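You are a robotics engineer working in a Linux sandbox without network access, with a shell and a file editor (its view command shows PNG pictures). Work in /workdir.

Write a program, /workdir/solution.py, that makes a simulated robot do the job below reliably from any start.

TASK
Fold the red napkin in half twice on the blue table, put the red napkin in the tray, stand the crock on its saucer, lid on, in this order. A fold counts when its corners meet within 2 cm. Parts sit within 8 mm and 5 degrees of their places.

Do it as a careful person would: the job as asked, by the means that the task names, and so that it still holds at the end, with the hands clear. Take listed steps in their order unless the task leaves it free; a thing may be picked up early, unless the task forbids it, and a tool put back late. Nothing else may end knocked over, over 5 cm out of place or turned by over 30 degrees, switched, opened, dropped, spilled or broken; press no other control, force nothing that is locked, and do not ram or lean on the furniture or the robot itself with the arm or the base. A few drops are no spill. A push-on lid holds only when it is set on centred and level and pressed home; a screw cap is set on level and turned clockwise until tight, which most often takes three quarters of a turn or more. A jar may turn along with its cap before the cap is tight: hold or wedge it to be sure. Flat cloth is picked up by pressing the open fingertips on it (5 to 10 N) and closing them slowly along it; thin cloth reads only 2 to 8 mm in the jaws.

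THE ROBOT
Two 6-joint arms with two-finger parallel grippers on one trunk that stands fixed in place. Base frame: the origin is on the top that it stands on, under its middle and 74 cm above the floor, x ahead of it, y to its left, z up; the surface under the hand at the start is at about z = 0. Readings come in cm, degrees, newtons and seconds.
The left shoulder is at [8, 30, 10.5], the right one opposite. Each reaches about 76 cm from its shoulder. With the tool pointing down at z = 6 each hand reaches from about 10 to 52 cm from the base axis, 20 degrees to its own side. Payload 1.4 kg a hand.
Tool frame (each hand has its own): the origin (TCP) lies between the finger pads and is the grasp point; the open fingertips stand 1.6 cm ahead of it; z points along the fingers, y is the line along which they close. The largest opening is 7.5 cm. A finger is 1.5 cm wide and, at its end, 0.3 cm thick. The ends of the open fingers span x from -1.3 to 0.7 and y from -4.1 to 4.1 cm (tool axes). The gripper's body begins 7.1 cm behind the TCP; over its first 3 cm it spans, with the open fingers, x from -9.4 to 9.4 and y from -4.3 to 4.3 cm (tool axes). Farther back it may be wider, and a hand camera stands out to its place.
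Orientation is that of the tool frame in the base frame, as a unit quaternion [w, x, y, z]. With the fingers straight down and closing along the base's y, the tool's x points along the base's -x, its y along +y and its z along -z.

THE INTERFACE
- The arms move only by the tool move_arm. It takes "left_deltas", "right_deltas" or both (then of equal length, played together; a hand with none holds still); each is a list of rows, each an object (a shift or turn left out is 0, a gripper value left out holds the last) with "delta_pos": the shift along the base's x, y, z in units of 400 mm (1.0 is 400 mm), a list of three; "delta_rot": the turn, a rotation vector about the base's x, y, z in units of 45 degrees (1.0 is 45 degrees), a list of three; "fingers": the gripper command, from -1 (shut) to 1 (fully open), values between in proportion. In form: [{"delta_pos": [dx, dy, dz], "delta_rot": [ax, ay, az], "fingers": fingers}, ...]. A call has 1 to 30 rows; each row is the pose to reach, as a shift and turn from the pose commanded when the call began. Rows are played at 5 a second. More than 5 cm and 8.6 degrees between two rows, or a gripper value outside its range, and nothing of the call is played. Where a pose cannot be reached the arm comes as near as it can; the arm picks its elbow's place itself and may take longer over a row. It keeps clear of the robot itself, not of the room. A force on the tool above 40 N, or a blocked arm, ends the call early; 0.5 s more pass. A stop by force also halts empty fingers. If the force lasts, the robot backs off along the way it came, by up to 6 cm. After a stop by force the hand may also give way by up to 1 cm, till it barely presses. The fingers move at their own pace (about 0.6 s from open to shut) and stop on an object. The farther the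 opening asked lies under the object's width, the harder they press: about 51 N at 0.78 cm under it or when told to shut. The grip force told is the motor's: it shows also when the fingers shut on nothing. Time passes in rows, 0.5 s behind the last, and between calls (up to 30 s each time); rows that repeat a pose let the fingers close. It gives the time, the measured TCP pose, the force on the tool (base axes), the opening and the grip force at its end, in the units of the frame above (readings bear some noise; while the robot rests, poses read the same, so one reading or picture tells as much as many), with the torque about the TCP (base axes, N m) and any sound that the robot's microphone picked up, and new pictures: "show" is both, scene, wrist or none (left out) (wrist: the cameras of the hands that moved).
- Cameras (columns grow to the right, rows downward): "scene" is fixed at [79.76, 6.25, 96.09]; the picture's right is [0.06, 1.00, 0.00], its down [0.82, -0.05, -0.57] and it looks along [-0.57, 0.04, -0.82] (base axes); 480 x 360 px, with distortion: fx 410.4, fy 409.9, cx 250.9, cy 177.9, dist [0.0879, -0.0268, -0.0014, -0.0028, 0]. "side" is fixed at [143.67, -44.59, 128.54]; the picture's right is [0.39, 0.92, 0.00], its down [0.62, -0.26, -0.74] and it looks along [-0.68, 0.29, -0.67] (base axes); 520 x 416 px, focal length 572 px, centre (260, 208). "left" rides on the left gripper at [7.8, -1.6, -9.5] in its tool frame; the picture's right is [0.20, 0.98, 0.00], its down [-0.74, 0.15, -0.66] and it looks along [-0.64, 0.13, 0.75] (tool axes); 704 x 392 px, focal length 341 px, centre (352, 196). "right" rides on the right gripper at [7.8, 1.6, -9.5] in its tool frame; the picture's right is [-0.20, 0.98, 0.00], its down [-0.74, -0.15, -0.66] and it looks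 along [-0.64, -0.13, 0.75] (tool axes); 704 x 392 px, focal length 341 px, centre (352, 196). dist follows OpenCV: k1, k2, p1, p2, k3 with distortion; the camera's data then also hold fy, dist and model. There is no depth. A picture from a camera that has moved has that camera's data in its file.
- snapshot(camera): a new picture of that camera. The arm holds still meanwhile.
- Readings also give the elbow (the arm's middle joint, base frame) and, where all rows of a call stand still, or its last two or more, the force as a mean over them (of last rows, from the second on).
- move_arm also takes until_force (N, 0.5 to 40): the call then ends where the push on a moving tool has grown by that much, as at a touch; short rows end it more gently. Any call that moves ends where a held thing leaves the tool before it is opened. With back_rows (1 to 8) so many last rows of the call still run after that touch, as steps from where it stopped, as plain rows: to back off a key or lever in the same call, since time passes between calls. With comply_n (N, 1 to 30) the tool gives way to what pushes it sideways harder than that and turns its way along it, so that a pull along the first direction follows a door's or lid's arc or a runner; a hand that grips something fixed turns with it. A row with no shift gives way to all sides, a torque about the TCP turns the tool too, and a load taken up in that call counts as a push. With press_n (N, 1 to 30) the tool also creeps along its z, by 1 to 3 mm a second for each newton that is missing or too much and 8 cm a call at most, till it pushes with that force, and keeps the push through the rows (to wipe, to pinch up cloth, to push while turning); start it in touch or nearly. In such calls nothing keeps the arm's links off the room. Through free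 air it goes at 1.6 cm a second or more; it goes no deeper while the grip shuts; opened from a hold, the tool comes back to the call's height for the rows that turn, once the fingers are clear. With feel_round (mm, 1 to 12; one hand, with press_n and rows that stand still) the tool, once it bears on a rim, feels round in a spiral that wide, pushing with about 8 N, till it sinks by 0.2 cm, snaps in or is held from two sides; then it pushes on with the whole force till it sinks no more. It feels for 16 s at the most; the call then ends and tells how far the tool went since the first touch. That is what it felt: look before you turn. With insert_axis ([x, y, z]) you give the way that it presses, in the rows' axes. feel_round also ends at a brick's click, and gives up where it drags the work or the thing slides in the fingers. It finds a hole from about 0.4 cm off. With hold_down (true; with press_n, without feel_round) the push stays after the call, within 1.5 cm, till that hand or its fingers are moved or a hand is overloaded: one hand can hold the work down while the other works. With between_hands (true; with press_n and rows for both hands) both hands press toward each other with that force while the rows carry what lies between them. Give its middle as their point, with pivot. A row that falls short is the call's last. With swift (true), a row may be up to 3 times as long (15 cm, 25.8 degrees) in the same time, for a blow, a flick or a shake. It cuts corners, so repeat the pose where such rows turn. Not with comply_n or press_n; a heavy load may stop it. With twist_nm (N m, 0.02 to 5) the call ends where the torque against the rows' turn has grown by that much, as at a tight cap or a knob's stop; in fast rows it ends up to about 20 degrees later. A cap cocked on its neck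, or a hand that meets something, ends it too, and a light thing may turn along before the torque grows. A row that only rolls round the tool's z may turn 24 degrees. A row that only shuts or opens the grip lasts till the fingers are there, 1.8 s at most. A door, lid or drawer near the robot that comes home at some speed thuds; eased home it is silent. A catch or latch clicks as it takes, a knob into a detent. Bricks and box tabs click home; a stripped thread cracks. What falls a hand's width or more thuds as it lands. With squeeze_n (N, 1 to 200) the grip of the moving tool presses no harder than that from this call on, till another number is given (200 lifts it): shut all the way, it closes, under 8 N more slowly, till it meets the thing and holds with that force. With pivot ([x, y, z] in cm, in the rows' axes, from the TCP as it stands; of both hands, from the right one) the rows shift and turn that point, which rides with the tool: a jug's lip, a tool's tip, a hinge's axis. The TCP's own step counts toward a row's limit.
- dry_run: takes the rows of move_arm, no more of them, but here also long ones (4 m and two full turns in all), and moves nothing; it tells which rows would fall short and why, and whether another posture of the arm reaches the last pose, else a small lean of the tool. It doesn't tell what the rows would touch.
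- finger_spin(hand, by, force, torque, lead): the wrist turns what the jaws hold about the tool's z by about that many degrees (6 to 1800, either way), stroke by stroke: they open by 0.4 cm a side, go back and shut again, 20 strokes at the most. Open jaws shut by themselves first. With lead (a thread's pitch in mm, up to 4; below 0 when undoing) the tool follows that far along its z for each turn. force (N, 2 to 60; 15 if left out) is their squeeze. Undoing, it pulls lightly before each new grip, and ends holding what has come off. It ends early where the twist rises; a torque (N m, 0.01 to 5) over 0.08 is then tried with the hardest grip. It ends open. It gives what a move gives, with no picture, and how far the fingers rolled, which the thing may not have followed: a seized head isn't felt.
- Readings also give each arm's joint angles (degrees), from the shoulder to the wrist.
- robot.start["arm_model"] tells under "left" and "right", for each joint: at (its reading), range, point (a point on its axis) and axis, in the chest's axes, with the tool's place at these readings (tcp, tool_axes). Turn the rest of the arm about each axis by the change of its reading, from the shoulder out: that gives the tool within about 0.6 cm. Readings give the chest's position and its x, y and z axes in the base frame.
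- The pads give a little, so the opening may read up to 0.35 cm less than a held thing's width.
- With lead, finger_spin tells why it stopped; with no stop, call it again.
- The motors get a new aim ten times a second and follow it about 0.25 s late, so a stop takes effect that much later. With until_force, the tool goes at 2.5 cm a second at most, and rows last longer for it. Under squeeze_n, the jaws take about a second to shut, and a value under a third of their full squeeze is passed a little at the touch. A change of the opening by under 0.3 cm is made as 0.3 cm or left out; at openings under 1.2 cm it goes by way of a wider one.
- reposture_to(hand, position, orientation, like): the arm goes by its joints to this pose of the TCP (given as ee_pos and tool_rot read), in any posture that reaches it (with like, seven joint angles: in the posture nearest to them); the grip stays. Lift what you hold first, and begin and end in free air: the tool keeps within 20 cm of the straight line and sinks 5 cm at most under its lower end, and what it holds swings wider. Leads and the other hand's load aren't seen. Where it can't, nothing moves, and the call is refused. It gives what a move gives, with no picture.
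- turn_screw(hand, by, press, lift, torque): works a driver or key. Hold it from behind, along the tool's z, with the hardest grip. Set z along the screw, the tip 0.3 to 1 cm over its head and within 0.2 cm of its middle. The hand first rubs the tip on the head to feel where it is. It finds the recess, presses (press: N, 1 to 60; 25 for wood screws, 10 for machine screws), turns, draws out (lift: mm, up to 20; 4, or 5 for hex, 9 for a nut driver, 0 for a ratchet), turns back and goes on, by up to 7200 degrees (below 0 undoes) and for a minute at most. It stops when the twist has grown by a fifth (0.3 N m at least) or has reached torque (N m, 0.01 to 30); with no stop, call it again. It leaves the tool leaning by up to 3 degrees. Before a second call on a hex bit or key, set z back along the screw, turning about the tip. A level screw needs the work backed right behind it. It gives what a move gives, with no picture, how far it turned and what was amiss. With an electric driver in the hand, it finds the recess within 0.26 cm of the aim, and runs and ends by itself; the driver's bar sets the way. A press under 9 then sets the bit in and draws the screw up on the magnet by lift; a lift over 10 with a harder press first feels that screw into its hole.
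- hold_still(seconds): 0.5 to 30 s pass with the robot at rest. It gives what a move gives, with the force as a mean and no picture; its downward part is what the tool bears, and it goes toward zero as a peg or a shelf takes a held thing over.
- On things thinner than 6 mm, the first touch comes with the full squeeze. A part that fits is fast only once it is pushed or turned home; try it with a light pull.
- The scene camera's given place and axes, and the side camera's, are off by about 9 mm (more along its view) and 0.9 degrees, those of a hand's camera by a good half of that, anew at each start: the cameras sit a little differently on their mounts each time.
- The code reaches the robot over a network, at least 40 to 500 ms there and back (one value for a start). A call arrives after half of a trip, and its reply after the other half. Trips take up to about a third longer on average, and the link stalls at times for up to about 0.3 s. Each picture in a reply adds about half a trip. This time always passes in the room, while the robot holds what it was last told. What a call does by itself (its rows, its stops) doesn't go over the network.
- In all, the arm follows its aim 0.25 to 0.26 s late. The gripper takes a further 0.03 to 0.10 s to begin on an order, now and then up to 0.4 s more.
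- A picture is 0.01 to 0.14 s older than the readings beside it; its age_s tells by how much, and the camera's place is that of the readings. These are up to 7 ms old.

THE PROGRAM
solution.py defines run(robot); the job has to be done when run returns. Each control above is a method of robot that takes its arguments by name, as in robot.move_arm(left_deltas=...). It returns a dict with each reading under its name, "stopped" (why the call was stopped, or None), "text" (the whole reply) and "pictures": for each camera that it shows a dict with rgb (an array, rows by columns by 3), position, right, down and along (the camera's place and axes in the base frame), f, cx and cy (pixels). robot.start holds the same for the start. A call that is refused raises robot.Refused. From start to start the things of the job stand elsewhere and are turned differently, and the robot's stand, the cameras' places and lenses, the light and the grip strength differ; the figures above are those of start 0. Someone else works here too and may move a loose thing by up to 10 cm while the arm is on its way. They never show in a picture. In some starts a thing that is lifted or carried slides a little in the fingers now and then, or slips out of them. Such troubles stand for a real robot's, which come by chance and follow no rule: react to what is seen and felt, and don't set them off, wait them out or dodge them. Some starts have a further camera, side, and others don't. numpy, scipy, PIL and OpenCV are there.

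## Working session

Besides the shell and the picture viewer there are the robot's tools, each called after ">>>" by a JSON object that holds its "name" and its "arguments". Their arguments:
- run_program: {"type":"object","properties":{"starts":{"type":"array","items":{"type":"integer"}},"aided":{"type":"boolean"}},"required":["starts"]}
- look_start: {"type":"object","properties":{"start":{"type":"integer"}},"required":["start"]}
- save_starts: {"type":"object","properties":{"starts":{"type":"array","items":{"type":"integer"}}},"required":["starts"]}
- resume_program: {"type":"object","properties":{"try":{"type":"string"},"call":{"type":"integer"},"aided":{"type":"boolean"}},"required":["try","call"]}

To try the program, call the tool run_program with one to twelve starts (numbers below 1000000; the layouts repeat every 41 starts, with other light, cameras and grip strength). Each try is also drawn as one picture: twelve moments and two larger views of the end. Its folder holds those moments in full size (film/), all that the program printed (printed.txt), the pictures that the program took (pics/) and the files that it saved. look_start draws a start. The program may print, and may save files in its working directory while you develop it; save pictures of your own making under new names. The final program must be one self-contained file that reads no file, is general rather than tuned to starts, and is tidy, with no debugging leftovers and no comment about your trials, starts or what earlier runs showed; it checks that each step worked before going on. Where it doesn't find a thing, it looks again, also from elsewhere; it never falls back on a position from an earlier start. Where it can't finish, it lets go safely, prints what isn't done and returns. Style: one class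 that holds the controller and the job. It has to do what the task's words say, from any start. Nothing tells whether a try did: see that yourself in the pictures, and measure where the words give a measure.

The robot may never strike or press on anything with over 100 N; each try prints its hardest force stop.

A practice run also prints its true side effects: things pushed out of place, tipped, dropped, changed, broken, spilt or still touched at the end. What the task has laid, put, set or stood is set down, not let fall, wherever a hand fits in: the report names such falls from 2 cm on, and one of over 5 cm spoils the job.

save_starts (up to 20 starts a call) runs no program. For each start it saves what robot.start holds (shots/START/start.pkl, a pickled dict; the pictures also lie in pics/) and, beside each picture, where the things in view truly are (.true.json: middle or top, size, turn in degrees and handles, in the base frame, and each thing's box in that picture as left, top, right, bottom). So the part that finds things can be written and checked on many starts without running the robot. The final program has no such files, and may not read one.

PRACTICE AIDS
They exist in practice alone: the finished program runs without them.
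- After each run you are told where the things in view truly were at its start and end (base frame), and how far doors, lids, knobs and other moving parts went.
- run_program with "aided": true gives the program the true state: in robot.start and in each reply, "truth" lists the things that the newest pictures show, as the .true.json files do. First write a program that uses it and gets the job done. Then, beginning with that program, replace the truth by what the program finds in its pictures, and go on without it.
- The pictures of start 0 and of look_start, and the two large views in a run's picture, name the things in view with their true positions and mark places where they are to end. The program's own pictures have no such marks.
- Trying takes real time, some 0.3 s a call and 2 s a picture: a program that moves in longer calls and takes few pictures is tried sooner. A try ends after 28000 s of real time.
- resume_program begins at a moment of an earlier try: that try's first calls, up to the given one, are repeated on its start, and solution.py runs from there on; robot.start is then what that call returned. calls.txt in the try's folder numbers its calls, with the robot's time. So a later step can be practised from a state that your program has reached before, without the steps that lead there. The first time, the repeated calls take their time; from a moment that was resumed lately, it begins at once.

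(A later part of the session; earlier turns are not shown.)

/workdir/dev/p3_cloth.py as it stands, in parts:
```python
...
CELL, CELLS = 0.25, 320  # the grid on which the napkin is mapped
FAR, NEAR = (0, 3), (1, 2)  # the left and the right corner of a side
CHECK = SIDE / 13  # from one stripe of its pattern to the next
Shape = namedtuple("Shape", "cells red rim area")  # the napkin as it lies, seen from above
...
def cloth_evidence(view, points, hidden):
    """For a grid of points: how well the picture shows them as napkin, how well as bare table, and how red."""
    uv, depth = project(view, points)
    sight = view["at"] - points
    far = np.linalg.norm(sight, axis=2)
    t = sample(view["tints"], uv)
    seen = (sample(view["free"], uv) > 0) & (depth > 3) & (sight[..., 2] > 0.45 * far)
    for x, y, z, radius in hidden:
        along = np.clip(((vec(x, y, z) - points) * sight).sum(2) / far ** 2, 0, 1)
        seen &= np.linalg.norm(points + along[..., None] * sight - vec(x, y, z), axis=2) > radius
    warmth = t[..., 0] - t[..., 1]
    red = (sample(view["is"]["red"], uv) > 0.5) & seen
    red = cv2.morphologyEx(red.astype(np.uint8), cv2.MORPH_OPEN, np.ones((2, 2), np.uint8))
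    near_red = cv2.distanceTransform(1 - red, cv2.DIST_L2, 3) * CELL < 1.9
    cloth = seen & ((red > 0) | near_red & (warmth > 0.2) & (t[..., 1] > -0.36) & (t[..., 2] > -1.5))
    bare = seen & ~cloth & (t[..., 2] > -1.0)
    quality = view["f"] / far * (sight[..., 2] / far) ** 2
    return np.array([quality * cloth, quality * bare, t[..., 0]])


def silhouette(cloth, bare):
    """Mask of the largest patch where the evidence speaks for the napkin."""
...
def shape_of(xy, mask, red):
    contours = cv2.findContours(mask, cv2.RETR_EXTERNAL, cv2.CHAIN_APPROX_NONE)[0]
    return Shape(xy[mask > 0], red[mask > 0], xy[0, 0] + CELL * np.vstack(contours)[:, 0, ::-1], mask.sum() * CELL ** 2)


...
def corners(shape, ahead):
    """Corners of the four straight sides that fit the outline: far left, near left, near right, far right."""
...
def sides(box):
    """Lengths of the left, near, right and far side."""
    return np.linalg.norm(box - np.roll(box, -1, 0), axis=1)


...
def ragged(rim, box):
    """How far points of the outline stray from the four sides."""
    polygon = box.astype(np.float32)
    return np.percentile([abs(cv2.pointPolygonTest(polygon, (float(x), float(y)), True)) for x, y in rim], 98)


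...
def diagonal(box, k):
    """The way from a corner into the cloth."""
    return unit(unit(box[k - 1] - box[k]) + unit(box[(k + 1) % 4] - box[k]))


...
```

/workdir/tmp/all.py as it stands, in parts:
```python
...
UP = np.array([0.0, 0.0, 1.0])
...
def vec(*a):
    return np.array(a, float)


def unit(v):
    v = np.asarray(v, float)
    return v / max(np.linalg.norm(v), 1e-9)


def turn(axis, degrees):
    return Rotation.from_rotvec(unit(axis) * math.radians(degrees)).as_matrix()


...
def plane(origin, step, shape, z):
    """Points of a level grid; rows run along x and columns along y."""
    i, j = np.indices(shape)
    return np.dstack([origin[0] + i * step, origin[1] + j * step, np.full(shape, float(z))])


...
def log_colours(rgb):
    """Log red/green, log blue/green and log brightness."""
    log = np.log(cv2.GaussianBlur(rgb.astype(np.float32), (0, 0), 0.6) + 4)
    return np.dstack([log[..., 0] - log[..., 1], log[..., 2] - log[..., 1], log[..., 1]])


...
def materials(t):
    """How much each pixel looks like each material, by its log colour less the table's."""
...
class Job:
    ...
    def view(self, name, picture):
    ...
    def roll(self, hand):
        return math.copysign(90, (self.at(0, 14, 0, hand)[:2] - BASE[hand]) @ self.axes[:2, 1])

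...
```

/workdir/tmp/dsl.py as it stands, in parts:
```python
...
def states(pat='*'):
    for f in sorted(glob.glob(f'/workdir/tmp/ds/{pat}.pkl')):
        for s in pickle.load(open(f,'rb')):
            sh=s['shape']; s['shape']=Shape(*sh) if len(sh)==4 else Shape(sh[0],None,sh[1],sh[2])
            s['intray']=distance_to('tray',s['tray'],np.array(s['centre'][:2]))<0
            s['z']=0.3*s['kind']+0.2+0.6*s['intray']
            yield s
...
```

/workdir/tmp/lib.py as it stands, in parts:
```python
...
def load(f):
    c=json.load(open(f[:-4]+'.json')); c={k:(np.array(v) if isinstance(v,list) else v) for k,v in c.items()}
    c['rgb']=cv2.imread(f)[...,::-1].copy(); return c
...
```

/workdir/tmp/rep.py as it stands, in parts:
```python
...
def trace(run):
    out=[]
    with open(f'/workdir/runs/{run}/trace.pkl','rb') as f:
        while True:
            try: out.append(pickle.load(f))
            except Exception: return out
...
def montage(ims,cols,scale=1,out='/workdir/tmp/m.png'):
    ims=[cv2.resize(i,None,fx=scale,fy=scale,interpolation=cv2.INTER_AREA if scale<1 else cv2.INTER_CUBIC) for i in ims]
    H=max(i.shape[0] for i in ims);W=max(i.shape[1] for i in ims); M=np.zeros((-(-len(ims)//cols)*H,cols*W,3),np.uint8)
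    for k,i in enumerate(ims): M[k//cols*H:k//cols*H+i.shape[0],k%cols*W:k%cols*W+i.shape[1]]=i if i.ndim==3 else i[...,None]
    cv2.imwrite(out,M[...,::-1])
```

```bash
cd /workdir; cat > tmp/tc5.py <<'EOF'
exec(open('/workdir/tmp/rep.py').read())
D=pickle.load(open('tmp/tc.pkl','rb')); ims=[]; last=None
for o in D:
    if not o['intray'] or o['name'].split(':')[0]==last: continue
    last=o['name'].split(':')[0]
    t=o['t']; red=(materials(t)['red']>.5)&o['seen']; d=cv2.distanceTransform((~red).astype(np.uint8),cv2.DIST_L2,3)*.1
    inner=cv2.erode(cv2.morphologyEx(red.astype(np.uint8),cv2.MORPH_CLOSE,np.ones((17,17),np.uint8)),np.ones((5,5),np.uint8))>0
    white=inner&(t[...,0]<np.percentile(t[...,0][inner],20)); out=o['seen']&(d>2)&(d<3)&(t[...,1]<-.2)
    if out.sum()<10: continue
    print(o['name'],'white',np.percentile(t[white],[5,50],axis=0).T[:2].ravel(),'red',np.median(t[red],axis=0)[:2],'wood',np.percentile(t[out],[50,95],axis=0).T[:2].ravel())
    ims+=[o['rgb'],np.uint8(np.clip((t[...,1]+.7)*300,0,255))*o['seen'].astype(np.uint8)]
montage(ims,10)
EOF
rm -f tmp/m.png; python3 tmp/tc5.py
```

```text
17_492:238 white [ 0.21  0.23 -0.18 -0.17] red [ 1.06 -0.17] wood [ 0.42  0.57 -0.43 -0.37]
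17_577:226 white [ 0.18  0.2  -0.19 -0.16] red [ 1.01 -0.17] wood [ 0.35  0.53 -0.39 -0.35]
17_657:240 white [ 0.18  0.21 -0.18 -0.16] red [ 0.93 -0.18] wood [ 0.36  0.49 -0.39 -0.31]
17_708:318 white [ 0.18  0.31 -0.17 -0.15] red [ 1.09 -0.16] wood [ 0.39  0.46 -0.46 -0.43]
17_888:365 white [ 0.19  0.21 -0.19 -0.16] red [ 1.13 -0.18] wood [ 0.39  0.52 -0.45 -0.41]
18_206:268 white [ 0.19  0.23 -0.18 -0.17] red [ 0.93 -0.18] wood [ 0.33  0.39 -0.36 -0.21]
18_345:275 white [ 0.19  0.21 -0.18 -0.16] red [ 0.93 -0.17] wood [ 0.36  0.39 -0.42 -0.37]
18_439:523 white [ 0.18  0.2  -0.17 -0.16] red [ 0.95 -0.15] wood [ 0.43  0.54 -0.47 -0.43]
18_494:471 white [ 0.19  0.21 -0.2  -0.16] red [ 1.09 -0.17] wood [ 0.37  0.43 -0.43 -0.4 ]
18_540:300 white [ 0.2   0.21 -0.19 -0.16] red [ 1.08 -0.18] wood [ 0.37  0.39 -0.41 -0.36]
26_1804:226 white [ 0.2   0.22 -0.18 -0.17] red [ 1.02 -0.18] wood [ 0.38  0.4  -0.41 -0.37]
26_1806:270 white [ 0.19  0.21 -0.17 -0.16] red [ 0.99 -0.16] wood [ 0.41  0.46 -0.46 -0.43]
26_1807:231 white [ 0.2   0.21 -0.18 -0.16] red [ 1.16 -0.17] wood [ 0.41  0.56 -0.44 -0.41]
26_1809:313 white [ 0.17  0.18 -0.16 -0.15] red [ 0.97 -0.17] wood [ 0.34  0.41 -0.39 -0.36]
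26_1813:243 white [ 0.19  0.21 -0.18 -0.15] red [ 1.06 -0.17] wood [ 0.41  0.5  -0.46 -0.45]
26_1815:259 white [ 0.17  0.19 -0.18 -0.15] red [ 1.11 -0.16] wood [ 0.38  0.49 -0.46 -0.41]
26_1817:255 white [ 0.17  0.19 -0.17 -0.16] red [ 1.   -0.17] wood [ 0.36  0.4  -0.4  -0.36]
26_1826:268 white [ 0.17  0.2  -0.16 -0.15] red [ 1.01 -0.17] wood [ 0.43  0.55 -0.47 -0.28]
26_1834:276 white [ 0.19  0.24 -0.23 -0.18] red [ 0.98 -0.21] wood [ 0.39  0.41 -0.39 -0.35]
31_1804:27 white [ 0.19  0.21 -0.17 -0.15] red [ 1.   -0.17] wood [ 0.38  0.41 -0.44 -0.41]
32_1804:28 white [ 0.2   0.21 -0.17 -0.16] red [ 1.01 -0.18] wood [ 0.38  0.52 -0.42 -0.29]
33_1804:25 white [ 0.2   0.22 -0.19 -0.16] red [ 0.98 -0.17] wood [ 0.39  0.55 -0.42 -0.38]
34_1804:31 white [ 0.2   0.22 -0.18 -0.16] red [ 1.01 -0.18] wood [ 0.37  0.52 -0.4  -0.36]
35_1804:27 white [ 0.2   0.22 -0.18 -0.16] red [ 1.09 -0.19] wood [ 0.37  0.4  -0.41 -0.39]
```

View /workdir/tmp/m.png

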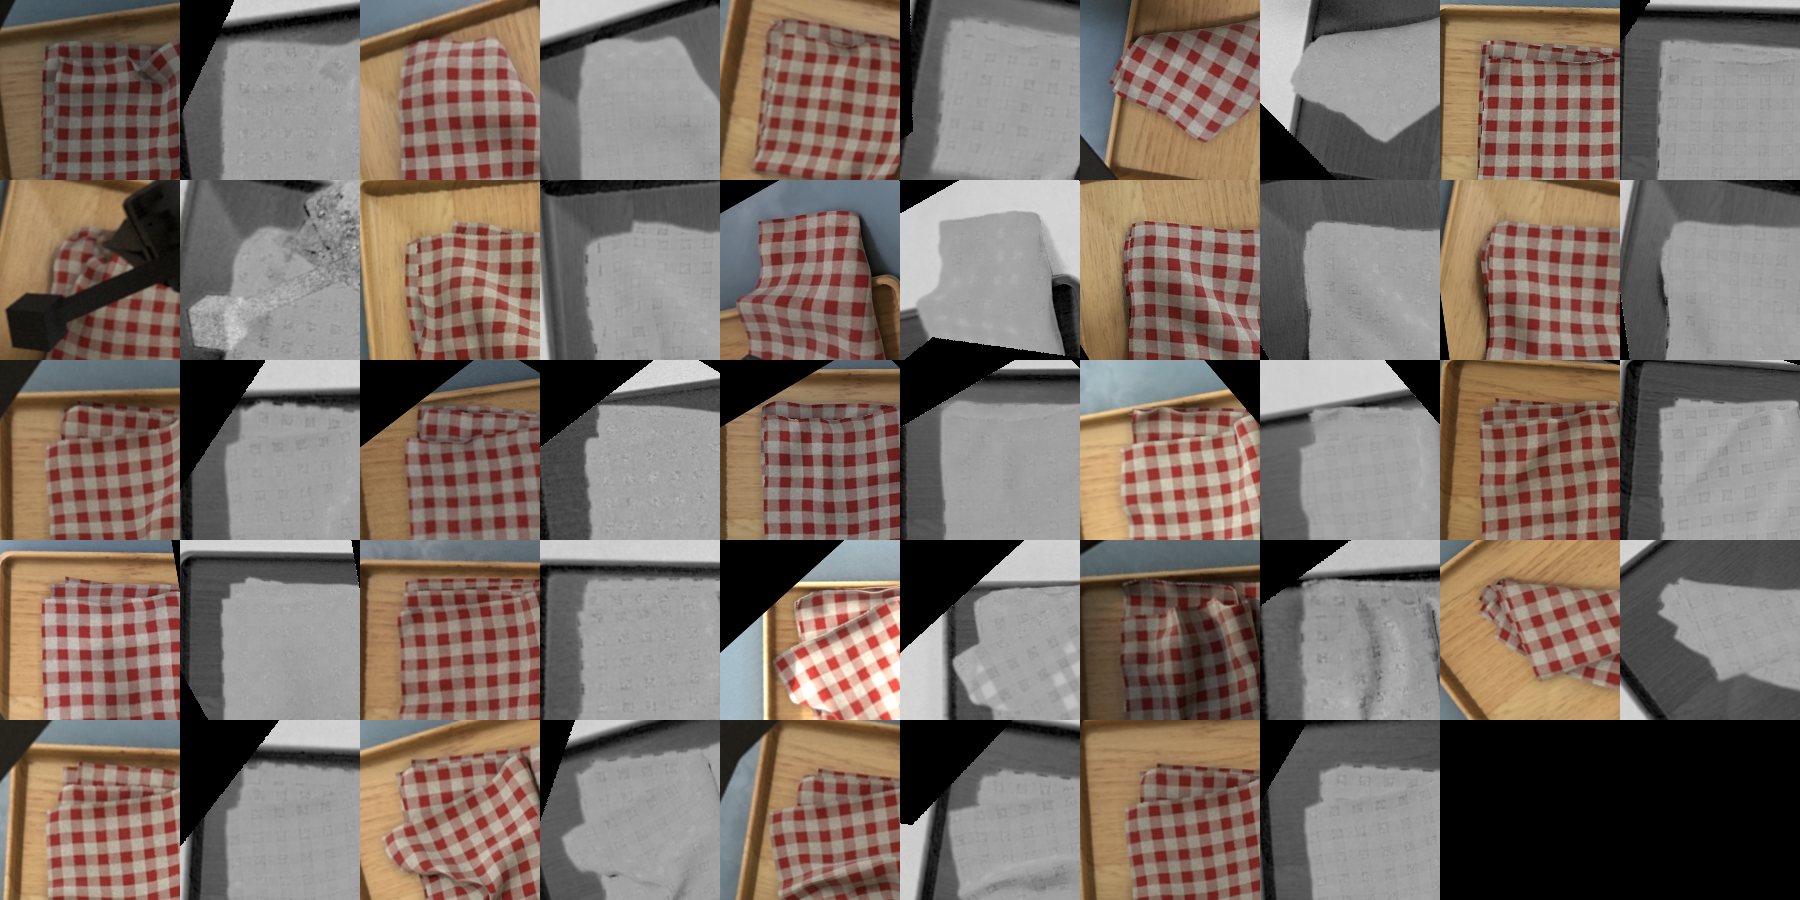

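```bash
cd /workdir; cat tmp/g3.py | head -30; timeout 200 python3 tmp/g3.py 026 | cut -c1-190
```

```text
import sys
exec(open('/workdir/tmp/rep.py').read())
# corners in the napkin's frame through the steps of folding
for d in sorted(glob.glob(f'/workdir/runs/{sys.argv[1]}_*')):
    run=d.split('/')[-1]; E=[t for t in trace(run) if t[0]=='ev']
    print('==',run)
    for _,call,tag,e in E:
        C=e['C']
        if tag=='flat':
            box=e['box']; idx=[int(np.linalg.norm(C[:,:2]-b,axis=1).argmin()) for b in box]; M=np.array([unit(box[0]-box[3]+box[1]-box[2]),unit(box[0]-box[1]+box[3]-box[2])]); n=0
            print(call,'flat',idx,' '.join(f"{np.round((C[i,:2]-b)@M.T,1)}z{C[i,2]}" for i,b in zip(idx,box)))
        elif tag in('held','released','stroked','check','pinched') and np.linalg.norm(C[idx[0]]-C[idx[3]])>20:
            a=unit(C[idx[0],:2]-C[idx[3],:2]); M=np.array([a,(a[1],-a[0])])
            if tag!='pinched' and n<4: print(call,tag,' | '.join(f"{np.round((C[idx[t],:2]-C[idx[b],:2])@M.T*(s,1),1)} z {C[idx[t],2]} {C[idx[b],2]}" for t,b,s in((1,0,1),(2,3,-1))), *(['short',np.round(e['short'],1).tolist(),'base',*[np.round((C[idx[b],:2]-e['box'][b])@M.T*(s,1),1) for b,s in((0,1),(3,-1))]] if tag=='check' else []))
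            n+=tag=='check' and 9
== 026_start1804
114 flat [2, 3, 0, 1] [-0.3 -0.1]z0.2 [-0.4  0.3]z0.7 [ 0.3 -0. ]z0.1 [-0.3  0.2]z0.1
130 held [-1.1 -2.8] z 2.8 0.2 | [-1.7 -3.4] z 1.9 0.1
134 released [-1.1 -1.1] z 1.0 0.2 | [-0.8 -1.8] z 1.6 0.1
158 stroked [-0.7 -0.7] z 1.1 0.2 | [-0.  -1.6] z 1.3 0.1
167 check [-0.7 -0.7] z 1.1 0.2 | [-0.  -1.6] z 1.3 0.1 short [[0.6, 1.0], [0.2, -0.4]] base [-0.5 -0.1] [-0.3  0.1]
== 026_start1806
139 flat [0, 3, 2, 1] [-0.4  0.5]z0.6 [-0.7  0.2]z0.1 [0.8 0.2]z0.1 [ 0.4 -0.6]z0.1
155 held [-1.4 -3.7] z 2.6 0.6 | [-2.7 -2.8] z 1.8 0.1
159 released [-0.8 -2.1] z 1.5 0.4 | [-1.7 -0.9] z 1.6 0.1
184 stroked [ 0.  -1.1] z 1.7 0.5 | [-1.3 -0.2] z 1.4 0.1
191 check [ 0.  -1.1] z 1.7 0.5 | [-1.3 -0.2] z 1.4 0.1 short [[-0.1, 0.4], [0.4, 0.5]] base [-0.6  0.1] [0.1 0.4]
== 026_start1807
118 flat [0, 1, 2, 3] [-0.6 -0.1]z0.2 [-1.   1.1]z0.9 [0.5 0.2]z0.5 [ 0.4 -0.2]z0.6
134 held [-1.7 -2.1] z 3.8 0.2 | [-1.5 -2.3] z 4.3 0.6
138 released [-0.7 -0.4] z 0.3 0.2 | [-0.6  0.2] z 1.4 0.6
157 stroked [ 0.3 -0.4] z 0.3 0.4 | [-0.6  0.4] z 1.0 0.7
166 check [ 0.3 -0.4] z 0.3 0.4 | [-0.6  0.4] z 1.0 0.7 short [[-0.1, 0.4], [0.4, 0.5]] base [-0.5  0.2] [-0.3 -0.1]
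== 026_start1809
203 flat [2, 3, 0, 1] [-0.6 -0.2]z0.1 [-0.6  0.9]z0.2 [0.4 0.3]z0.8 [ 0.6 -0.7]z1.5
219 held [-1.6 -3.3] z 2.6 0.1 | [-0.2 -2. ] z 3.6 1.6
223 released [-0.7 -1.5] z 1.2 0.1 | [0.2 0. ] z 1.8 1.5
246 stroked [ 0.  -0.9] z 1.0 0.1 | [ 0.4 -0. ] z 1.2 1.1
255 check [ 0.  -0.9] z 1.0 0.1 | [ 0.4 -0. ] z 1.2 1.1 short [[-0.1, 0.8], [-0.1, 0.7]] base [-0.4 -0.1] [-0.4  0.1]
== 026_start1813
110 flat [1, 2, 3, 0] [-0.1 -0.9]z0.8 [-0.7  0. ]z0.5 [2.  1.5]z1.5 [0.2 0.1]z0.1
126 held [-0.5 -2.4] z 2.9 1.0 | [-2.  -1.7] z 2.8 0.1
130 released [-0.   0.1] z 0.3 0.2 | [-0.9 -0.2] z 0.2 0.1
178 stroked [-0.1  0.1] z 0.1 0.1 | [-0.7  0.1] z 0.1 0.1
185 check [-0.1  0.1] z 0.1 0.1 | [-0.7  0.1] z 0.1 0.1 short [[-0.1, 0.2], [0.2, 0.6]] base [-0.2 -0.3] [0.  0.3]
== 026_start1815
120 flat [1, 2, 3, 0] [-0.4 -0.6]z0.7 [-0.6  0.4]z0.8 [0.6 0.9]z1.7 [-0.2  0.1]z0.1
136 held [-0.4 -2.6] z 3.8 0.6 | [-0.9 -3. ] z 3.6 0.1
140 released [ 0.5 -0.1] z 1.1 0.7 | [-0.6 -0.5] z 0.7 0.1
192 stroked [ 0.3 -0.3] z 0.5 0.6 | [-0.8 -0.4] z 0.5 0.1
199 check [ 0.3 -0.3] z 0.5 0.6 | [-0.8 -0.4] z 0.5 0.1 short [[-0.1, 0.7], [0.6, 0.5]] base [-0.8  0.3] [ 0.3 -0. ]
== 026_start1817
127 flat [1, 2, 3, 0] [-0.6 -0.4]z0.9 [-0.3 -0.2]z0.1 [ 0.4 -0.1]z0.3 [ 0.5 -0.2]z0.1
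143 held [-0.7 -3.2] z 2.0 0.9 | [-1.1 -2.9] z 2.4 0.1
147 released [ 0.4 -1. ] z 1.1 1.0 | [-0.9 -1.9] z 1.0 0.1
188 stroked [ 0.2 -0.8] z 1.0 0.8 | [-0.4 -1.5] z 1.2 0.1
197 check [ 0.2 -0.8] z 1.0 0.8 | [-0.4 -1.5] z 1.2 0.1 short [[0.0, 0.8], [0.2, 1.4]] base [-0.2  0.2] [-0.1  0. ]
== 026_start1819
118 flat [1, 2, 3, 0] [-0.3  0.2]z0.7 [-0.7  0.7]z1.3 [0.8 0.8]z0.2 [-0.2  0.1]z0.1
133 held [ 0.7 -3.5] z 3.9 0.7 | [-2.5 -3.5] z 2.1 0.1
137 released [ 0.5 -0.4] z 0.2 0.3 | [-1.7 -2.4] z 1.0 0.1
162 stroked [ 0.4 -0.4] z 0.2 0.2 | [-1.1 -1.5] z 1.1 0.1
167 check [ 0.4 -0.4] z 0.2 0.2 | [-1.1 -1.5] z 1.1 0.1 short [[0.0, 0.5], [0.2, 1.4]] base [-0.3  0.7] [ 0.2 -0.1]
== 026_start1825
167 flat [2, 3, 0, 1] [-0.8 -0.8]z0.1 [0.8 1.5]z0.7 [1.7 0.1]z0.1 [-0.  -0.1]z0.6
198 held [-6.2 -6.3] z 2.4 0.1 | [-3.3 -3.9] z 1.3 0.6
202 released [-3.4 -6.7] z 2.5 0.1 | [-4.6 -6.9] z 0.2 0.6
225 stroked [-2.9 -7.8] z 0.2 0.1 | [-3.4 -7.6] z 0.2 0.3
234 check [-2.9 -7.8] z 0.2 0.1 | [-3.4 -7.6] z 0.2 0.3 short [[1.1, -0.2], [0.0, 1.4]] base [-0.2 -1.7] [0.1 0.3]
== 026_start1826
125 flat [2, 3, 0, 1] [ 0.1 -0.1]z0.1 [-0.2  0.7]z1.2 [0.9 0.2]z0.1 [ 1.1 -0.1]z1.0
155 held [-1.  -2.7] z 3.4 0.1 | [-1.4 -3.6] z 1.8 0.9
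159 released [-0.5 -0.5] z 0.2 0.1 | [-0.2 -2.3] z 1.8 0.9
182 stroked [-0.6 -0.5] z 0.2 0.1 | [ 0.2 -1.9] z 1.4 0.8
191 check [-0.6 -0.5] z 0.2 0.1 | [ 0.2 -1.9] z 1.4 0.8 short [[0.6, 0.7], [-0.1, -0.3]] base [-0.4 -0.3] [-0.7  0.4]
== 026_start1831
141 flat [0, 1, 2, 3] [-0.3 -0.2]z0.1 [-1.   0.7]z1.4 [0.8 0.8]z1.0 [ 0.5 -0.2]z1.2
157 held [-5.4 -3. ] z 4.2 0.1 | [  2.6 -10.8] z 4.1 1.2
161 released [-5.5 -0.1] z 0.2 0.1 | [  3.8 -10.2] z 1.1 1.2
196 stroked [-4.1 -1.9] z 0.1 0.1 | [ 3.4 -9.8] z 0.9 1.3
205 check [-4.1 -1.9] z 0.1 0.1 | [ 3.4 -9.8] z 0.9 1.3 short [[-0.0, 1.0], [1.2, 1.4]] base [-0.4 -0.1] [-4.8 -0.3]
== 026_start1834
160 flat [0, 1, 2, 3] [-0.9  0.2]z0.1 [-0.7  0.4]z1.1 [ 0.6 -0. ]z0.1 [ 0.9 -1. ]z0.7
176 held [-0.6 -2.9] z 4.1 0.1 | [-1.3 -2. ] z 2.3 0.6
180 released [-0.   0.8] z 0.1 0.1 | [-0.  -0.2] z 1.9 0.7
203 stroked [-0.   0.8] z 0.1 0.1 | [0.6 0.2] z 0.9 0.5
210 check [-0.   0.8] z 0.1 0.1 | [0.6 0.2] z 0.9 0.5 short [[0.5, -0.0], [-0.1, -0.2]] base [-0.7 -0.8] [-0.7  0.1]
```

```bash
cd /workdir; cat > tmp/g6.py <<'EOF'
exec(open('/workdir/tmp/rep.py').read())
np.set_printoptions(precision=1,suppress=True,linewidth=200,floatmode='fixed',sign=' ')
rows=[]
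for d in sorted(glob.glob(f'/workdir/runs/026_*')):
    run=d.split('/')[-1]; T=trace(run); E=[t for t in T if t[0]=='ev']
    for n,(_,call,tag,e) in enumerate(E):
        if tag=='flat' and E[n+1][2]=='pinched' and E[n+2][2]=='held':
            box=e['box']; C=e['C']; idx=[int(np.linalg.norm(C[:,:2]-b,axis=1).argmin()) for b in box]; p,h,r=E[n+1][3],E[n+2][3],E[n+3][3]
            st=[t for t in T if t[0]=='move' and t[1]<=E[n+2][1]][-1][3]
            a=unit(h['C'][idx[0],:2]-h['C'][idx[3],:2]); M=np.array([a,(a[1],-a[0])])
            for hand,t,b,s in(('left',1,0,1),('right',2,3,-1)):
                f=lambda x:np.r_[M@x[:2]*(s,1),x[2]]; g=p['grips'][hand]
                rows.append((f(r['C'][idx[t]]-r['C'][idx[b]])[1],f"{run[9:]} {hand[0]} own{idx[t]} z0 {C[idx[t],2]} w {p['w'][hand]:.2f} {st[hand+'_width']:.2f} grip-c {f(np.r_[g[0],0]-C[idx[t]])[:2]} y {f(g[1][:,1])[:2]} pinched c-tip {f(p['C'][idx[t]]-p['tips'][hand])} held c-tip {f(h['C'][idx[t]]-h['tips'][hand])} tip-base {f(h['tips'][hand]-h['C'][idx[b]])} rel {f(r['C'][idx[t]]-r['C'][idx[b]])}"))
for r in sorted(rows): print(r[1])
EOF
timeout 200 python3 tmp/g6.py
```

```text
1831 r own2 z0 1.0 w 0.16 0.16 grip-c [-0.2  0.5] y [ 0.5 -0.9] pinched c-tip [-0.1 -0.2  1.7] held c-tip [ 0.4  0.6  1.7] tip-base [  2.2 -11.4   1.2] rel [  3.8 -10.2  -0.1]
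1819 r own3 z0 0.2 w 0.16 0.16 grip-c [-0.8  0.6] y [ 0.7 -0.8] pinched c-tip [-0.2 -0.2 -0.3] held c-tip [-0.3  0.3 -0.2] tip-base [-2.2 -3.8  2.2] rel [-1.7 -2.4  0.9]
1806 l own3 z0 0.1 w 0.19 0.19 grip-c [-0.6  0.6] y [ 0.7 -0.7] pinched c-tip [-0.1  0.3 -0.2] held c-tip [ 0.1  0.1  0.3] tip-base [-1.5 -3.8  1.7] rel [-0.8 -2.1  1.1]
1817 r own3 z0 0.3 w 0.16 0.12 grip-c [-0.6  1.1] y [ 0.7 -0.7] pinched c-tip [-0.5 -0.3 -0.1] held c-tip [-0.3  0.3  0.0] tip-base [-0.7 -3.2  2.3] rel [-0.9 -1.9  0.9]
1804 r own0 z0 0.1 w 0.18 0.16 grip-c [-0.9  0.9] y [ 0.7 -0.7] pinched c-tip [-0.0  0.1 -0.3] held c-tip [-0.0 -0.1 -0.1] tip-base [-1.7 -3.3  1.9] rel [-0.8 -1.8  1.5]
1809 l own3 z0 0.2 w 0.17 0.17 grip-c [-0.8  0.4] y [-0.3  0.9] pinched c-tip [-0.3  0.1  0.2] held c-tip [-0.1  0.2  0.4] tip-base [-1.5 -3.5  2.1] rel [-0.8 -1.5  1.1]
1804 l own3 z0 0.7 w 0.16 0.16 grip-c [-0.5  0.6] y [-0.7  0.7] pinched c-tip [-0.1 -0.0  0.1] held c-tip [ 0.1  0.0  0.5] tip-base [-1.1 -2.8  2.1] rel [-1.1 -1.1  0.8]
1817 l own2 z0 0.1 w 0.12 0.12 grip-c [-0.8  0.9] y [-0.7  0.7] pinched c-tip [ 0.2  0.3 -0.2] held c-tip [ 0.1 -0.1 -0.1] tip-base [-0.8 -3.1  1.2] rel [ 0.4 -1.0  0.1]
1806 r own2 z0 0.1 w 0.18 0.18 grip-c [-0.5  1.3] y [ 0.7 -0.7] pinched c-tip [-0.5 -0.5 -0.2] held c-tip [-0.8  0.7 -0.3] tip-base [-1.9 -3.5  2.0] rel [-1.7 -0.9  1.5]
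1815 r own3 z0 1.7 w 0.14 0.14 grip-c [-0.0  0.1] y [ 0.7 -0.7] pinched c-tip [-0.1 -0.4  1.9] held c-tip [ 0.6  0.0  1.9] tip-base [-1.6 -3.0  1.6] rel [-0.6 -0.5  0.6]
1819 l own2 z0 1.3 w 0.18 0.16 grip-c [-0.7  0.2] y [-0.6  0.8] pinched c-tip [ 1.1  1.0  2.0] held c-tip [ 1.8  0.0  1.6] tip-base [-1.2 -3.6  1.6] rel [ 0.5 -0.4 -0.1]
1807 l own1 z0 0.9 w 0.17 0.17 grip-c [-0.4  0.5] y [-0.7  0.7] pinched c-tip [-0.6 -0.4  1.3] held c-tip [-0.1  1.1  1.5] tip-base [-1.7 -3.2  2.1] rel [-0.7 -0.4  0.1]
1813 r own3 z0 1.5 w 0.16 0.16 grip-c [ 0.7 -0.5] y [ 0.7 -0.7] pinched c-tip [-0.7 -0.9  1.8] held c-tip [ 0.1  0.8  1.5] tip-base [-2.1 -2.5  1.2] rel [-0.9 -0.2  0.1]
1834 r own2 z0 0.1 w 0.17 0.17 grip-c [-0.4  1.1] y [ 0.7 -0.7] pinched c-tip [-0.4 -0.1 -0.2] held c-tip [-0.3  0.4  0.1] tip-base [-1.1 -2.4  1.6] rel [-0.0 -0.2  1.2]
1831 l own1 z0 1.4 w 0.16 0.16 grip-c [-0.4  0.3] y [ 0.9 -0.5] pinched c-tip [ 0.2  0.1  1.9] held c-tip [ 0.5  0.8  1.8] tip-base [-5.9 -3.8  2.3] rel [-5.5 -0.1  0.1]
1815 l own2 z0 0.8 w 0.16 0.14 grip-c [-0.6  0.8] y [-0.7  0.7] pinched c-tip [-0.2 -0.4  1.8] held c-tip [ 0.6  0.3  1.9] tip-base [-1.0 -2.9  1.3] rel [ 0.5 -0.1  0.4]
1809 r own0 z0 0.8 w 0.17 0.17 grip-c [-0.8  0.6] y [ 0.7 -0.7] pinched c-tip [-0.3 -0.3  1.6] held c-tip [ 0.6  0.3  1.7] tip-base [-0.8 -2.3  0.3] rel [ 0.2  0.0  0.3]
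1813 l own2 z0 0.5 w 0.16 0.12 grip-c [-0.6  1.0] y [-0.8  0.6] pinched c-tip [-0.2 -0.1  0.8] held c-tip [ 0.3  0.2  1.1] tip-base [-0.8 -2.7  0.8] rel [-0.0  0.1  0.1]
1807 r own2 z0 0.5 w 0.17 0.17 grip-c [-0.5  0.4] y [ 0.7 -0.7] pinched c-tip [-0.4 -0.4  2.1] held c-tip [ 0.0  0.8  2.1] tip-base [-1.6 -3.1  1.6] rel [-0.6  0.2  0.8]
1834 l own1 z0 1.1 w 0.17 0.17 grip-c [-0.4  0.5] y [-0.7  0.7] pinched c-tip [ 0.1  0.2  1.8] held c-tip [ 0.6  0.1  1.9] tip-base [-1.2 -3.0  2.1] rel [-0.0  0.8  0.0]
```

```bash
cd /workdir; sed -i 's/(t\[..., 1\] > -0.36)/(t[..., 1] > -0.29)/; s/^CHECK = SIDE \/ 13 /CHECK = 2.35 /' dev/p3_cloth.py; cat > tmp/tc6.py <<'EOF'
# rebuild maps with the present code, with ordered boxes and hems
exec(open('/workdir/tmp/dsl.py').read())
mark=lambda a,b:-.33 if {a,b} in ({0,1},{0,3}) else .88
out=[]; half=None
for s in states():
    if s['run'][:3]=='025': continue
    points=plane(np.array(s['centre'][:2])-CELL*CELLS/2,CELL,(CELLS,CELLS),0.6 if s['kind']==1 else 1.0+.6*s['intray'])
    ev,red=np.zeros((2,CELLS,CELLS)),np.zeros((CELLS,CELLS))
    for v in s['views']:
        t=log_colours(v['rgb'])-v['base']; view=dict(v,tints=t); view['is']=materials(t)
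        new=cloth_evidence(view,points,[]); ev,red=np.maximum(ev,new[:2]),np.where(new[0]>ev[0],new[2],red)
    shape=shape_of(points[...,:2],silhouette(*ev),red); box0=corners(shape,vec(1,0,0)); C=s['C']
    if s['kind']==1: half=s
    for i,low in ([(p[0],[p[1]]) for p in s['pairs']] if s['kind']==1 else [(s['ids'][3],s['ids'][:3])]):
        box=np.roll(box0,-np.linalg.norm(box0-C[low+[i],:2].mean(0),axis=1).argmin(),0)
        if s['kind']==1:
            j=[p[0] for p in s['pairs'] if p[0]!=i][0]; other=low[0]; flip=np.linalg.norm(box[1]-box[0])>np.linalg.norm(box[3]-box[0])
        else:
            A,B,Cc,Dd=s['ids']; j,other=A,Cc
            if s['run'][:3]>'026': e=0
            else:
                H=half['C']; c=np.array(half['centre'][:2]); a,b=(H[A]-H[Dd])[:2],c-H[Dd,:2]; e=0 if a[0]*b[1]-a[1]*b[0]<0 else 1
            flip=e==0
        if flip: box=box[[0,3,2,1]]
        out.append(dict(name=f"{s['run'][1:3]}_{s['run'][9:]}:{s['call']}",kind=s['kind'],intray=s['intray'],shape=tuple(shape),box=box,hems=vec(mark(i,other),mark(i,j)),top=C[i]-(0,0,.6*s['intray']),low=C[low]-(0,0,.6*s['intray'])))
pickle.dump(out,open('tmp/tcc.pkl','wb')); print(len(out))
EOF
time timeout 550 python3 tmp/tc6.py
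cat > tmp/tc7.py <<'EOF'
exec(open('/workdir/tmp/rep.py').read())
np.set_printoptions(precision=1,suppress=True,linewidth=200,floatmode='fixed',sign=' ')
def corner_axes(box,k):
    d=diagonal(box,k); a=unit(box[3-k]-box[k]); return np.array([turn(UP,45*np.sign(d[0]*a[1]-d[1]*a[0])*s)[:2,:2]@d for s in (1,-1)])
def cands(shape,box,k,hems):
    axes=corner_axes(box,k); n=72; ij=np.round((shape.cells-shape.cells[0])/CELL).astype(int); c=np.round((box[k]-shape.cells[0])/CELL).astype(int); origin=shape.cells[0]+(c-n)*CELL
    ij=ij-c+n; ok=((ij>=0)&(ij<=2*n)).all(1); m,red=np.zeros((2,2*n+1,2*n+1),np.float32); m[tuple(ij[ok].T)]=1; red[tuple(ij[ok].T)]=shape.red[ok]
    blur=lambda x:cv2.GaussianBlur(x*m,(0,0),1.6/CELL)/np.maximum(cv2.GaussianBlur(m,(0,0),1.6/CELL),1e-3)
    r=red-blur(red); I=m*r/np.sqrt(blur(r*r)+1e-4); g=CELL*(np.indices((65,65)).transpose(1,2,0)-32); ALL=[]
    f=lambda im,k:cv2.filter2D(im,-1,k.astype(np.float32),borderType=cv2.BORDER_CONSTANT)
    for a in range(-28,29,4):
        uv=g@turn(UP,a)[:2,:2]@axes.T; w=np.clip(2.2*np.cos(2*np.pi*(uv-hems)/CHECK),-1,1); S=[]
        for e in (0,1):
            for row in (0,1):
                win=(np.floor((uv[...,e]-.15)/CHECK)==row)&(np.abs(uv[...,1-e]-1.5-CHECK)<CHECK)
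                T=(w.sum(2)+0.35*w.prod(2)); T=(T-T[win].mean())*win; S.append(f(I,T/np.sqrt((T**2).sum()*win.sum())))
        win=((uv>0.3).all(2)&(uv<6).all(2)&(uv.sum(2)>2))
        ALL.append(S+[f(1-m,win*CELL**2),np.full(I.shape,a)])
    ALL=np.array(ALL); tot=ALL[:,:4].mean(1); S=np.take_along_axis(ALL,tot.argmax(0)[None,None],0)[0]; tot=tot.max(0)
    pk=(tot==cv2.dilate(tot,np.ones((5,5))))&(tot>0.25)
    out=[(axes@(origin+vec(i,j)*CELL-box[k]),S[:,i,j]) for i,j in np.argwhere(pk)]
    return [o for o in out if o[0].max()<8 and o[0].min()>-3],axes
if __name__=='__main__':
    D=pickle.load(open('tmp/tcc.pkl','rb'))
    for o in D: o['cands'],o['axes']=cands(Shape(*o['shape']),o['box'],0,o['hems'])
    pickle.dump(D,open('tmp/tcc.pkl','wb'))
EOF
time python3 tmp/tc7.py
cat > tmp/tc8.py <<'EOF'
exec(open('/workdir/tmp/rep.py').read())
np.set_printoptions(precision=1,suppress=True,linewidth=200,floatmode='fixed',sign=' ')
for o in pickle.load(open('tmp/tcc.pkl','rb')):
    if o['name'][:2]<sys.argv[1] or o['kind']!=int(sys.argv[2]): continue
    ok=[(p.sum(),n) for n,(p,S) in enumerate(o['cands']) if S[:4].min()>.6 and S[4]<.5]; L=lambda c:o['axes']@(c[:2]-o['box'][0])
    p,S=o['cands'][min(ok)[1]] if ok else (vec(9,9),np.zeros(6)); s=sides(o['box'])
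    print(f"{o['name']:12}{'T' if o['intray'] else ' '} est {p} {S[:4].min():.2f} a{S[5]:3.0f} true {L(o['top'])} z{o['top'][2]:.1f} low",*map(L,o['low']),f"L {s[3]:.1f} {s[1]:.1f} W {s[0]:.1f} {s[2]:.1f} rag {ragged(Shape(*o['shape']).rim,o['box']):.1f}",'!!' if np.linalg.norm(p-L(o['top']))>1.1 else '')
EOF
python3 tmp/tc8.py 26 2
```

```text
303
26_1804:206   est [ 1.2 -0.3] 0.76 a  4 true [ 1.2  0.0] z0.2 low [ 0.6  0.4] [-0.0  2.1] [ 0.8  0.4] L 16.3 15.7 W 16.3 16.6 rag 0.6 
26_1804:226 T est [ 4.4  0.0] 0.89 a  8 true [ 4.0  0.2] z0.1 low [ 0.2  1.5] [-0.1  3.5] [ 0.5  2.4] L 17.8 14.6 W 17.9 14.4 rag 1.8 
26_1804:236 T est [ 4.6  0.2] 0.80 a  8 true [ 4.2  0.5] z0.1 low [ 0.3  2.1] [ 0.0  4.0] [ 0.7  2.9] L 18.0 15.0 W 17.9 14.9 rag 2.0 
26_1804:245 T est [ 4.1  0.4] 0.67 a  4 true [ 4.4  0.4] z0.1 low [ 0.6  1.9] [ 0.3  3.8] [ 0.9  2.7] L 17.8 15.6 W 17.9 15.0 rag 1.9 
26_1804:258 T est [ 5.4 -0.6] 0.78 a  4 true [ 3.7  0.4] z0.1 low [ 0.9  0.5] [ 0.5  2.2] [ 1.3  1.2] L 17.2 16.3 W 13.5 16.5 rag 1.3 !!
26_1806:231   est [ 1.7 -0.1] 0.90 a  4 true [ 1.5  0.0] z0.5 low [ 0.8  0.3] [ 1.7  0.3] [ 0.2  0.7] L 16.5 15.4 W 15.9 16.3 rag 0.5 
26_1806:243   est [ 1.5  0.1] 0.78 a  0 true [ 1.4  0.1] z0.7 low [ 0.6  0.5] [ 1.6  0.5] [ 0.1  0.8] L 16.4 15.9 W 16.1 16.6 rag 1.2 
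26_1806:265 T est [ 3.8  0.4] 0.84 a  4 true [ 3.7  0.6] z0.1 low [ 0.3  1.8] [ 1.8  2.0] [ 0.7  2.6] L 17.6 15.2 W 17.0 15.0 rag 1.5 
26_1806:270 T est [ 3.9  0.0] 0.73 a  4 true [ 3.8  0.3] z0.1 low [ 0.4  1.4] [ 1.9  1.6] [ 0.8  2.2] L 17.7 15.5 W 16.9 14.7 rag 1.4 
26_1806:279 T est [ 3.8  0.0] 0.80 a  4 true [ 3.7  0.3] z0.1 low [ 0.3  1.4] [ 1.8  1.6] [ 0.7  2.3] L 17.5 16.0 W 16.7 14.8 rag 1.4 
26_1806:289 T est [ 3.8  0.3] 0.85 a  4 true [ 3.8  0.2] z0.1 low [ 0.4  1.4] [ 1.9  1.6] [ 0.8  2.3] L 17.6 16.0 W 16.7 14.7 rag 1.4 
26_1806:299 T est [ 3.8  0.2] 0.83 a  4 true [ 3.8  0.2] z0.1 low [ 0.4  1.3] [ 1.8  1.5] [ 0.7  2.2] L 17.6 15.9 W 16.6 14.9 rag 1.4 
26_1806:309 T est [ 3.8  0.2] 0.79 a  4 true [ 3.7  0.2] z0.1 low [ 0.3  1.3] [ 1.8  1.6] [ 0.7  2.2] L 17.6 15.9 W 16.6 14.8 rag 1.4 
26_1807:207   est [ 0.8  0.4] 0.77 a  0 true [ 0.9  0.5] z1.0 low [ 2.0  0.5] [ 2.6  0.3] [ 0.4  0.1] L 16.4 16.3 W 16.6 16.0 rag 1.0 
26_1807:231 T est [ 1.4  0.4] 0.78 a  0 true [ 1.3  0.3] z1.2 low [ 0.1  0.1] [ 0.6 -0.1] [ 0.4  0.2] L 15.5 15.5 W 15.6 15.2 rag 0.4 
26_1807:250 T est [ 1.4 -0.1] 0.86 a  4 true [ 1.3 -0.1] z1.0 low [ 0.5 -0.0] [ 0.9 -0.1] [ 0.4  0.2] L 16.0 16.0 W 15.5 15.5 rag 1.4 
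26_1807:253 T est [ 1.1 -0.0] 0.89 a  0 true [ 1.0 -0.0] z1.0 low [ 0.2  0.1] [ 0.6 -0.0] [ 0.1  0.3] L 15.5 15.5 W 15.6 15.2 rag 0.4 
26_1809:291   est [ 1.0 -0.1] 0.80 a  4 true [ 0.9  0.1] z1.1 low [ 0.5  0.7] [ 0.1  1.0] [ 0.1  1.0] L 15.7 15.8 W 16.1 15.8 rag 0.4 
26_1809:313 T est [ 3.8 -0.0] 0.84 a  4 true [ 4.1 -0.3] z0.4 low [ 1.0  1.2] [ 0.4  1.7] [ 0.6  1.9] L 17.6 15.7 W 16.7 14.6 rag 1.4 
26_1809:322 T est [ 5.6 -0.0] 0.72 a -4 true [ 0.9  0.4] z0.6 low [ 0.2  2.6] [-0.1  3.0] [ 0.9  3.2] L 12.4 14.4 W 18.1 14.3 rag 0.9 !!
26_1813:221   est [ 1.4 -0.1] 0.77 a  0 true [ 1.2  0.2] z0.4 low [ 1.6  0.4] [ 2.7  0.2] [-0.0 -0.1] L 17.1 17.1 W 16.4 16.3 rag 1.5 
26_1813:243 T est [ 2.3 -0.2] 0.78 a  0 true [ 2.6 -0.4] z0.4 low [-0.1  1.0] [ 1.8  0.8] [ 1.0 -0.4] L 16.0 15.9 W 16.4 15.3 rag 0.9 
26_1813:262 T est [ 1.6  1.6] 0.72 a  4 true [ 2.0 -0.6] z0.3 low [-0.4  1.0] [ 1.5  0.7] [ 0.5 -0.4] L 15.6 16.4 W 16.4 15.9 rag 1.2 !!
26_1813:265 T est [ 2.0 -0.5] 0.73 a  4 true [ 1.8 -0.7] z0.3 low [-0.5  1.0] [ 1.3  0.7] [ 0.3 -0.4] L 15.5 16.3 W 17.3 15.7 rag 1.6 
26_1815:237   est [ 1.3 -0.2] 0.80 a  4 true [ 1.0 -0.3] z0.2 low [ 0.5  1.7] [ 1.2  2.1] [ 0.2  0.1] L 16.1 16.7 W 17.9 16.1 rag 1.8 
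26_1815:259 T est [ 1.9 -0.0] 0.83 a  0 true [ 1.8 -0.0] z0.1 low [-0.5  2.4] [ 0.3  2.9] [ 0.3  0.9] L 16.0 16.3 W 18.7 14.9 rag 1.6 
26_1815:276 T est [ 1.8 -0.2] 0.83 a  4 true [ 1.5 -0.2] z0.1 low [-0.5  2.3] [ 0.3  2.7] [ 0.2  0.8] L 15.4 16.7 W 17.9 15.0 rag 1.4 
26_1815:279 T est [ 1.6  0.1] 0.83 a  0 true [ 1.3  0.1] z0.1 low [-0.7  2.7] [ 0.0  3.0] [-0.1  1.1] L 15.1 16.5 W 17.0 15.2 rag 1.0 
26_1817:234   est [ 1.6  0.0] 0.83 a  4 true [ 1.4  0.1] z0.9 low [ 0.3  0.2] [ 0.4  1.3] [ 0.1  0.2] L 16.2 15.3 W 15.8 16.0 rag 0.4 
26_1817:255 T est [ 3.0 -0.4] 0.82 a  4 true [ 3.1 -0.7] z0.7 low [-0.1 -0.3] [ 0.9  0.8] [ 1.1 -0.2] L 16.8 16.0 W 15.3 15.3 rag 0.4 
26_1817:274 T est [ 1.1  0.1] 0.80 a  0 true [ 1.4 -0.1] z0.5 low [-0.1  0.5] [-0.1  1.7] [-0.1  0.6] L 14.5 14.2 W 16.3 15.4 rag 0.8 
26_1817:283 T est [ 1.1 -0.1] 0.80 a  0 true [ 1.4 -0.1] z0.5 low [-0.1  0.5] [-0.1  1.7] [-0.1  0.6] L 14.2 14.3 W 16.0 15.2 rag 0.8 
26_1819:205   est [ 2.6  4.1] 0.66 a  4 true [ 7.3  5.0] z0.7 low [-0.4  0.9] [ 0.4  2.3] [ 0.5 -0.4] L 15.7 15.5 W 16.7 16.3 rag 1.0 !!
26_1819:214   est [ 0.3  6.1] 0.63 a  8 true [ 7.1  5.1] z0.7 low [-0.7  1.2] [ 0.1  2.6] [ 0.2 -0.1] L 15.7 15.4 W 16.4 16.7 rag 1.0 !!
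26_1819:227   est [ 7.6 -0.3] 0.93 a  4 true [ 7.3  4.9] z0.9 low [-0.3  1.0] [ 0.5  2.4] [ 0.8 -0.3] L 15.3 15.8 W 13.6 13.5 rag 4.8 !!
26_1826:231   est [ 2.7  0.2] 0.80 a  0 true [ 0.7 -0.1] z0.9 low [ 1.0  0.1] [ 0.2  1.9] [ 0.5  0.4] L 16.6 15.2 W 16.3 16.3 rag 0.4 !!
26_1826:246   est [ 0.4 -0.0] 0.72 a  0 true [ 0.5  0.0] z0.9 low [ 0.7  0.3] [-0.0  2.1] [ 0.2  0.6] L 16.3 15.8 W 16.6 16.2 rag 0.4 
26_1826:268 T est [ 6.7 -2.6] 0.64 a 28 true [ 7.5 -2.7] z0.1 low [ 1.2 -0.3] [ 0.3  1.2] [ 0.9  0.1] L 18.0 16.9 W 16.6 17.6 rag 3.4 
26_1826:282 T est [ 3.8  3.6] 0.60 a 28 true [ 9.0 -2.1] z0.1 low [ 2.7 -0.4] [ 1.5  1.0] [ 2.1 -0.1] L 19.6 12.5 W 15.5 19.0 rag 3.2 !!
26_1834:245   est [ 0.4  0.9] 0.92 a  0 true [ 0.6  1.0] z0.7 low [ 0.7  0.2] [ 0.2  0.2] [-0.1  0.5] L 15.8 15.8 W 15.4 15.8 rag 0.5 
26_1834:254   est [ 0.9  0.9] 0.94 a  0 true [ 0.8  1.0] z0.7 low [ 0.8  0.3] [ 0.4  0.2] [ 0.1  0.6] L 16.2 16.0 W 15.9 15.5 rag 0.8 
26_1834:276 T est [ 3.5 -0.4] 0.68 a  4 true [ 3.4 -0.3] z0.4 low [ 0.2  0.3] [ 0.1  0.2] [ 0.4  0.6] L 18.6 14.9 W 15.6 15.2 rag 0.9 
26_1834:281 T est [ 7.3  7.4] 0.64 a 12 true [ 3.6 -0.3] z0.4 low [ 0.5  0.3] [ 0.4  0.2] [ 0.6  0.6] L 17.8 15.0 W 16.1 14.8 rag 0.5 !!
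26_1834:290 T est [ 3.4 -0.3] 0.67 a  0 true [ 3.5 -0.5] z0.4 low [ 0.3  0.2] [ 0.2  0.0] [ 0.5  0.5] L 17.6 15.3 W 15.6 14.8 rag 0.6 
30_1804:8     est [ 1.4 -0.2] 0.67 a  4 true [ 1.1 -0.0] z0.2 low [ 0.6  0.3] [-0.1  2.1] [ 0.7  0.4] L 16.7 15.6 W 16.5 16.3 rag 0.6 
31_1804:8     est [ 3.8 -0.1] 0.80 a  4 true [ 1.3  0.1] z0.2 low [ 0.7  0.4] [ 0.1  2.2] [ 0.8  0.5] L 16.9 15.7 W 16.6 16.3 rag 0.7 !!
31_1804:27  T est [ 3.5  5.0] 0.83 a 16 true [ 5.8  1.4] z0.1 low [ 3.3 -0.3] [ 1.8 -0.1] [ 2.7  0.7] L 7.9 11.0 W 20.9 16.1 rag 2.6 !!
32_1804:8     est [ 3.8 -0.1] 0.80 a  4 true [ 1.3  0.1] z0.2 low [ 0.7  0.4] [ 0.1  2.2] [ 0.8  0.5] L 16.9 15.7 W 16.6 16.3 rag 0.7 !!
32_1804:28  T est [ 4.2  0.6] 0.72 a  0 true [ 4.4  0.4] z0.1 low [-0.1  2.0] [-0.2  3.7] [ 2.2  1.7] L 17.4 14.8 W 17.9 15.3 rag 1.7 
33_1804:8     est [ 1.2 -0.3] 0.63 a  4 true [ 1.2  0.0] z0.2 low [ 0.7  0.4] [ 0.1  2.1] [ 0.8  0.4] L 16.8 15.7 W 16.5 16.3 rag 0.7 
33_1804:25  T est [ 5.8  1.6] 0.61 a 28 true [ 7.1 -2.5] z0.1 low [ 0.4 -1.1] [-0.5  0.7] [ 0.6 -0.2] L 20.2 14.1 W 15.0 20.2 rag 3.7 !!
34_1804:8     est [ 3.6  0.1] 0.87 a  4 true [ 1.3  0.2] z0.2 low [ 0.7  0.5] [ 0.1  2.3] [ 0.8  0.6] L 16.9 15.7 W 16.6 16.3 rag 0.6 !!
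34_1804:31  T est [ 2.3  2.4] 0.76 a  8 true [ 4.3  0.4] z0.1 low [ 0.6  4.0] [ 0.2  5.7] [ 1.2  3.7] L 16.3 14.2 W 20.2 15.5 rag 2.6 !!
35_1804:8     est [ 1.2 -0.3] 0.62 a  4 true [ 1.3  0.0] z0.2 low [ 0.7  0.4] [ 0.1  2.1] [ 0.8  0.4] L 16.8 15.6 W 16.5 16.3 rag 0.7 
35_1804:27  T est [ 4.1  0.3] 0.67 a  4 true [ 4.1  0.2] z0.1 low [ 0.5  1.8] [-0.0  3.7] [ 0.7  2.4] L 17.2 15.6 W 18.0 14.4 rag 1.9 
35_1804:42  T est [ 1.4  0.2] 0.87 a  0 true [ 1.7  0.2] z1.1 low [ 0.6  0.1] [-0.0  1.9] [ 0.8  0.4] L 15.6 15.5 W 15.8 15.3 rag 0.6 
real	0m10.388s
user	0m10.752s
sys	0m0.800s

real	0m32.854s
user	0m32.791s
sys	0m0.248s
```

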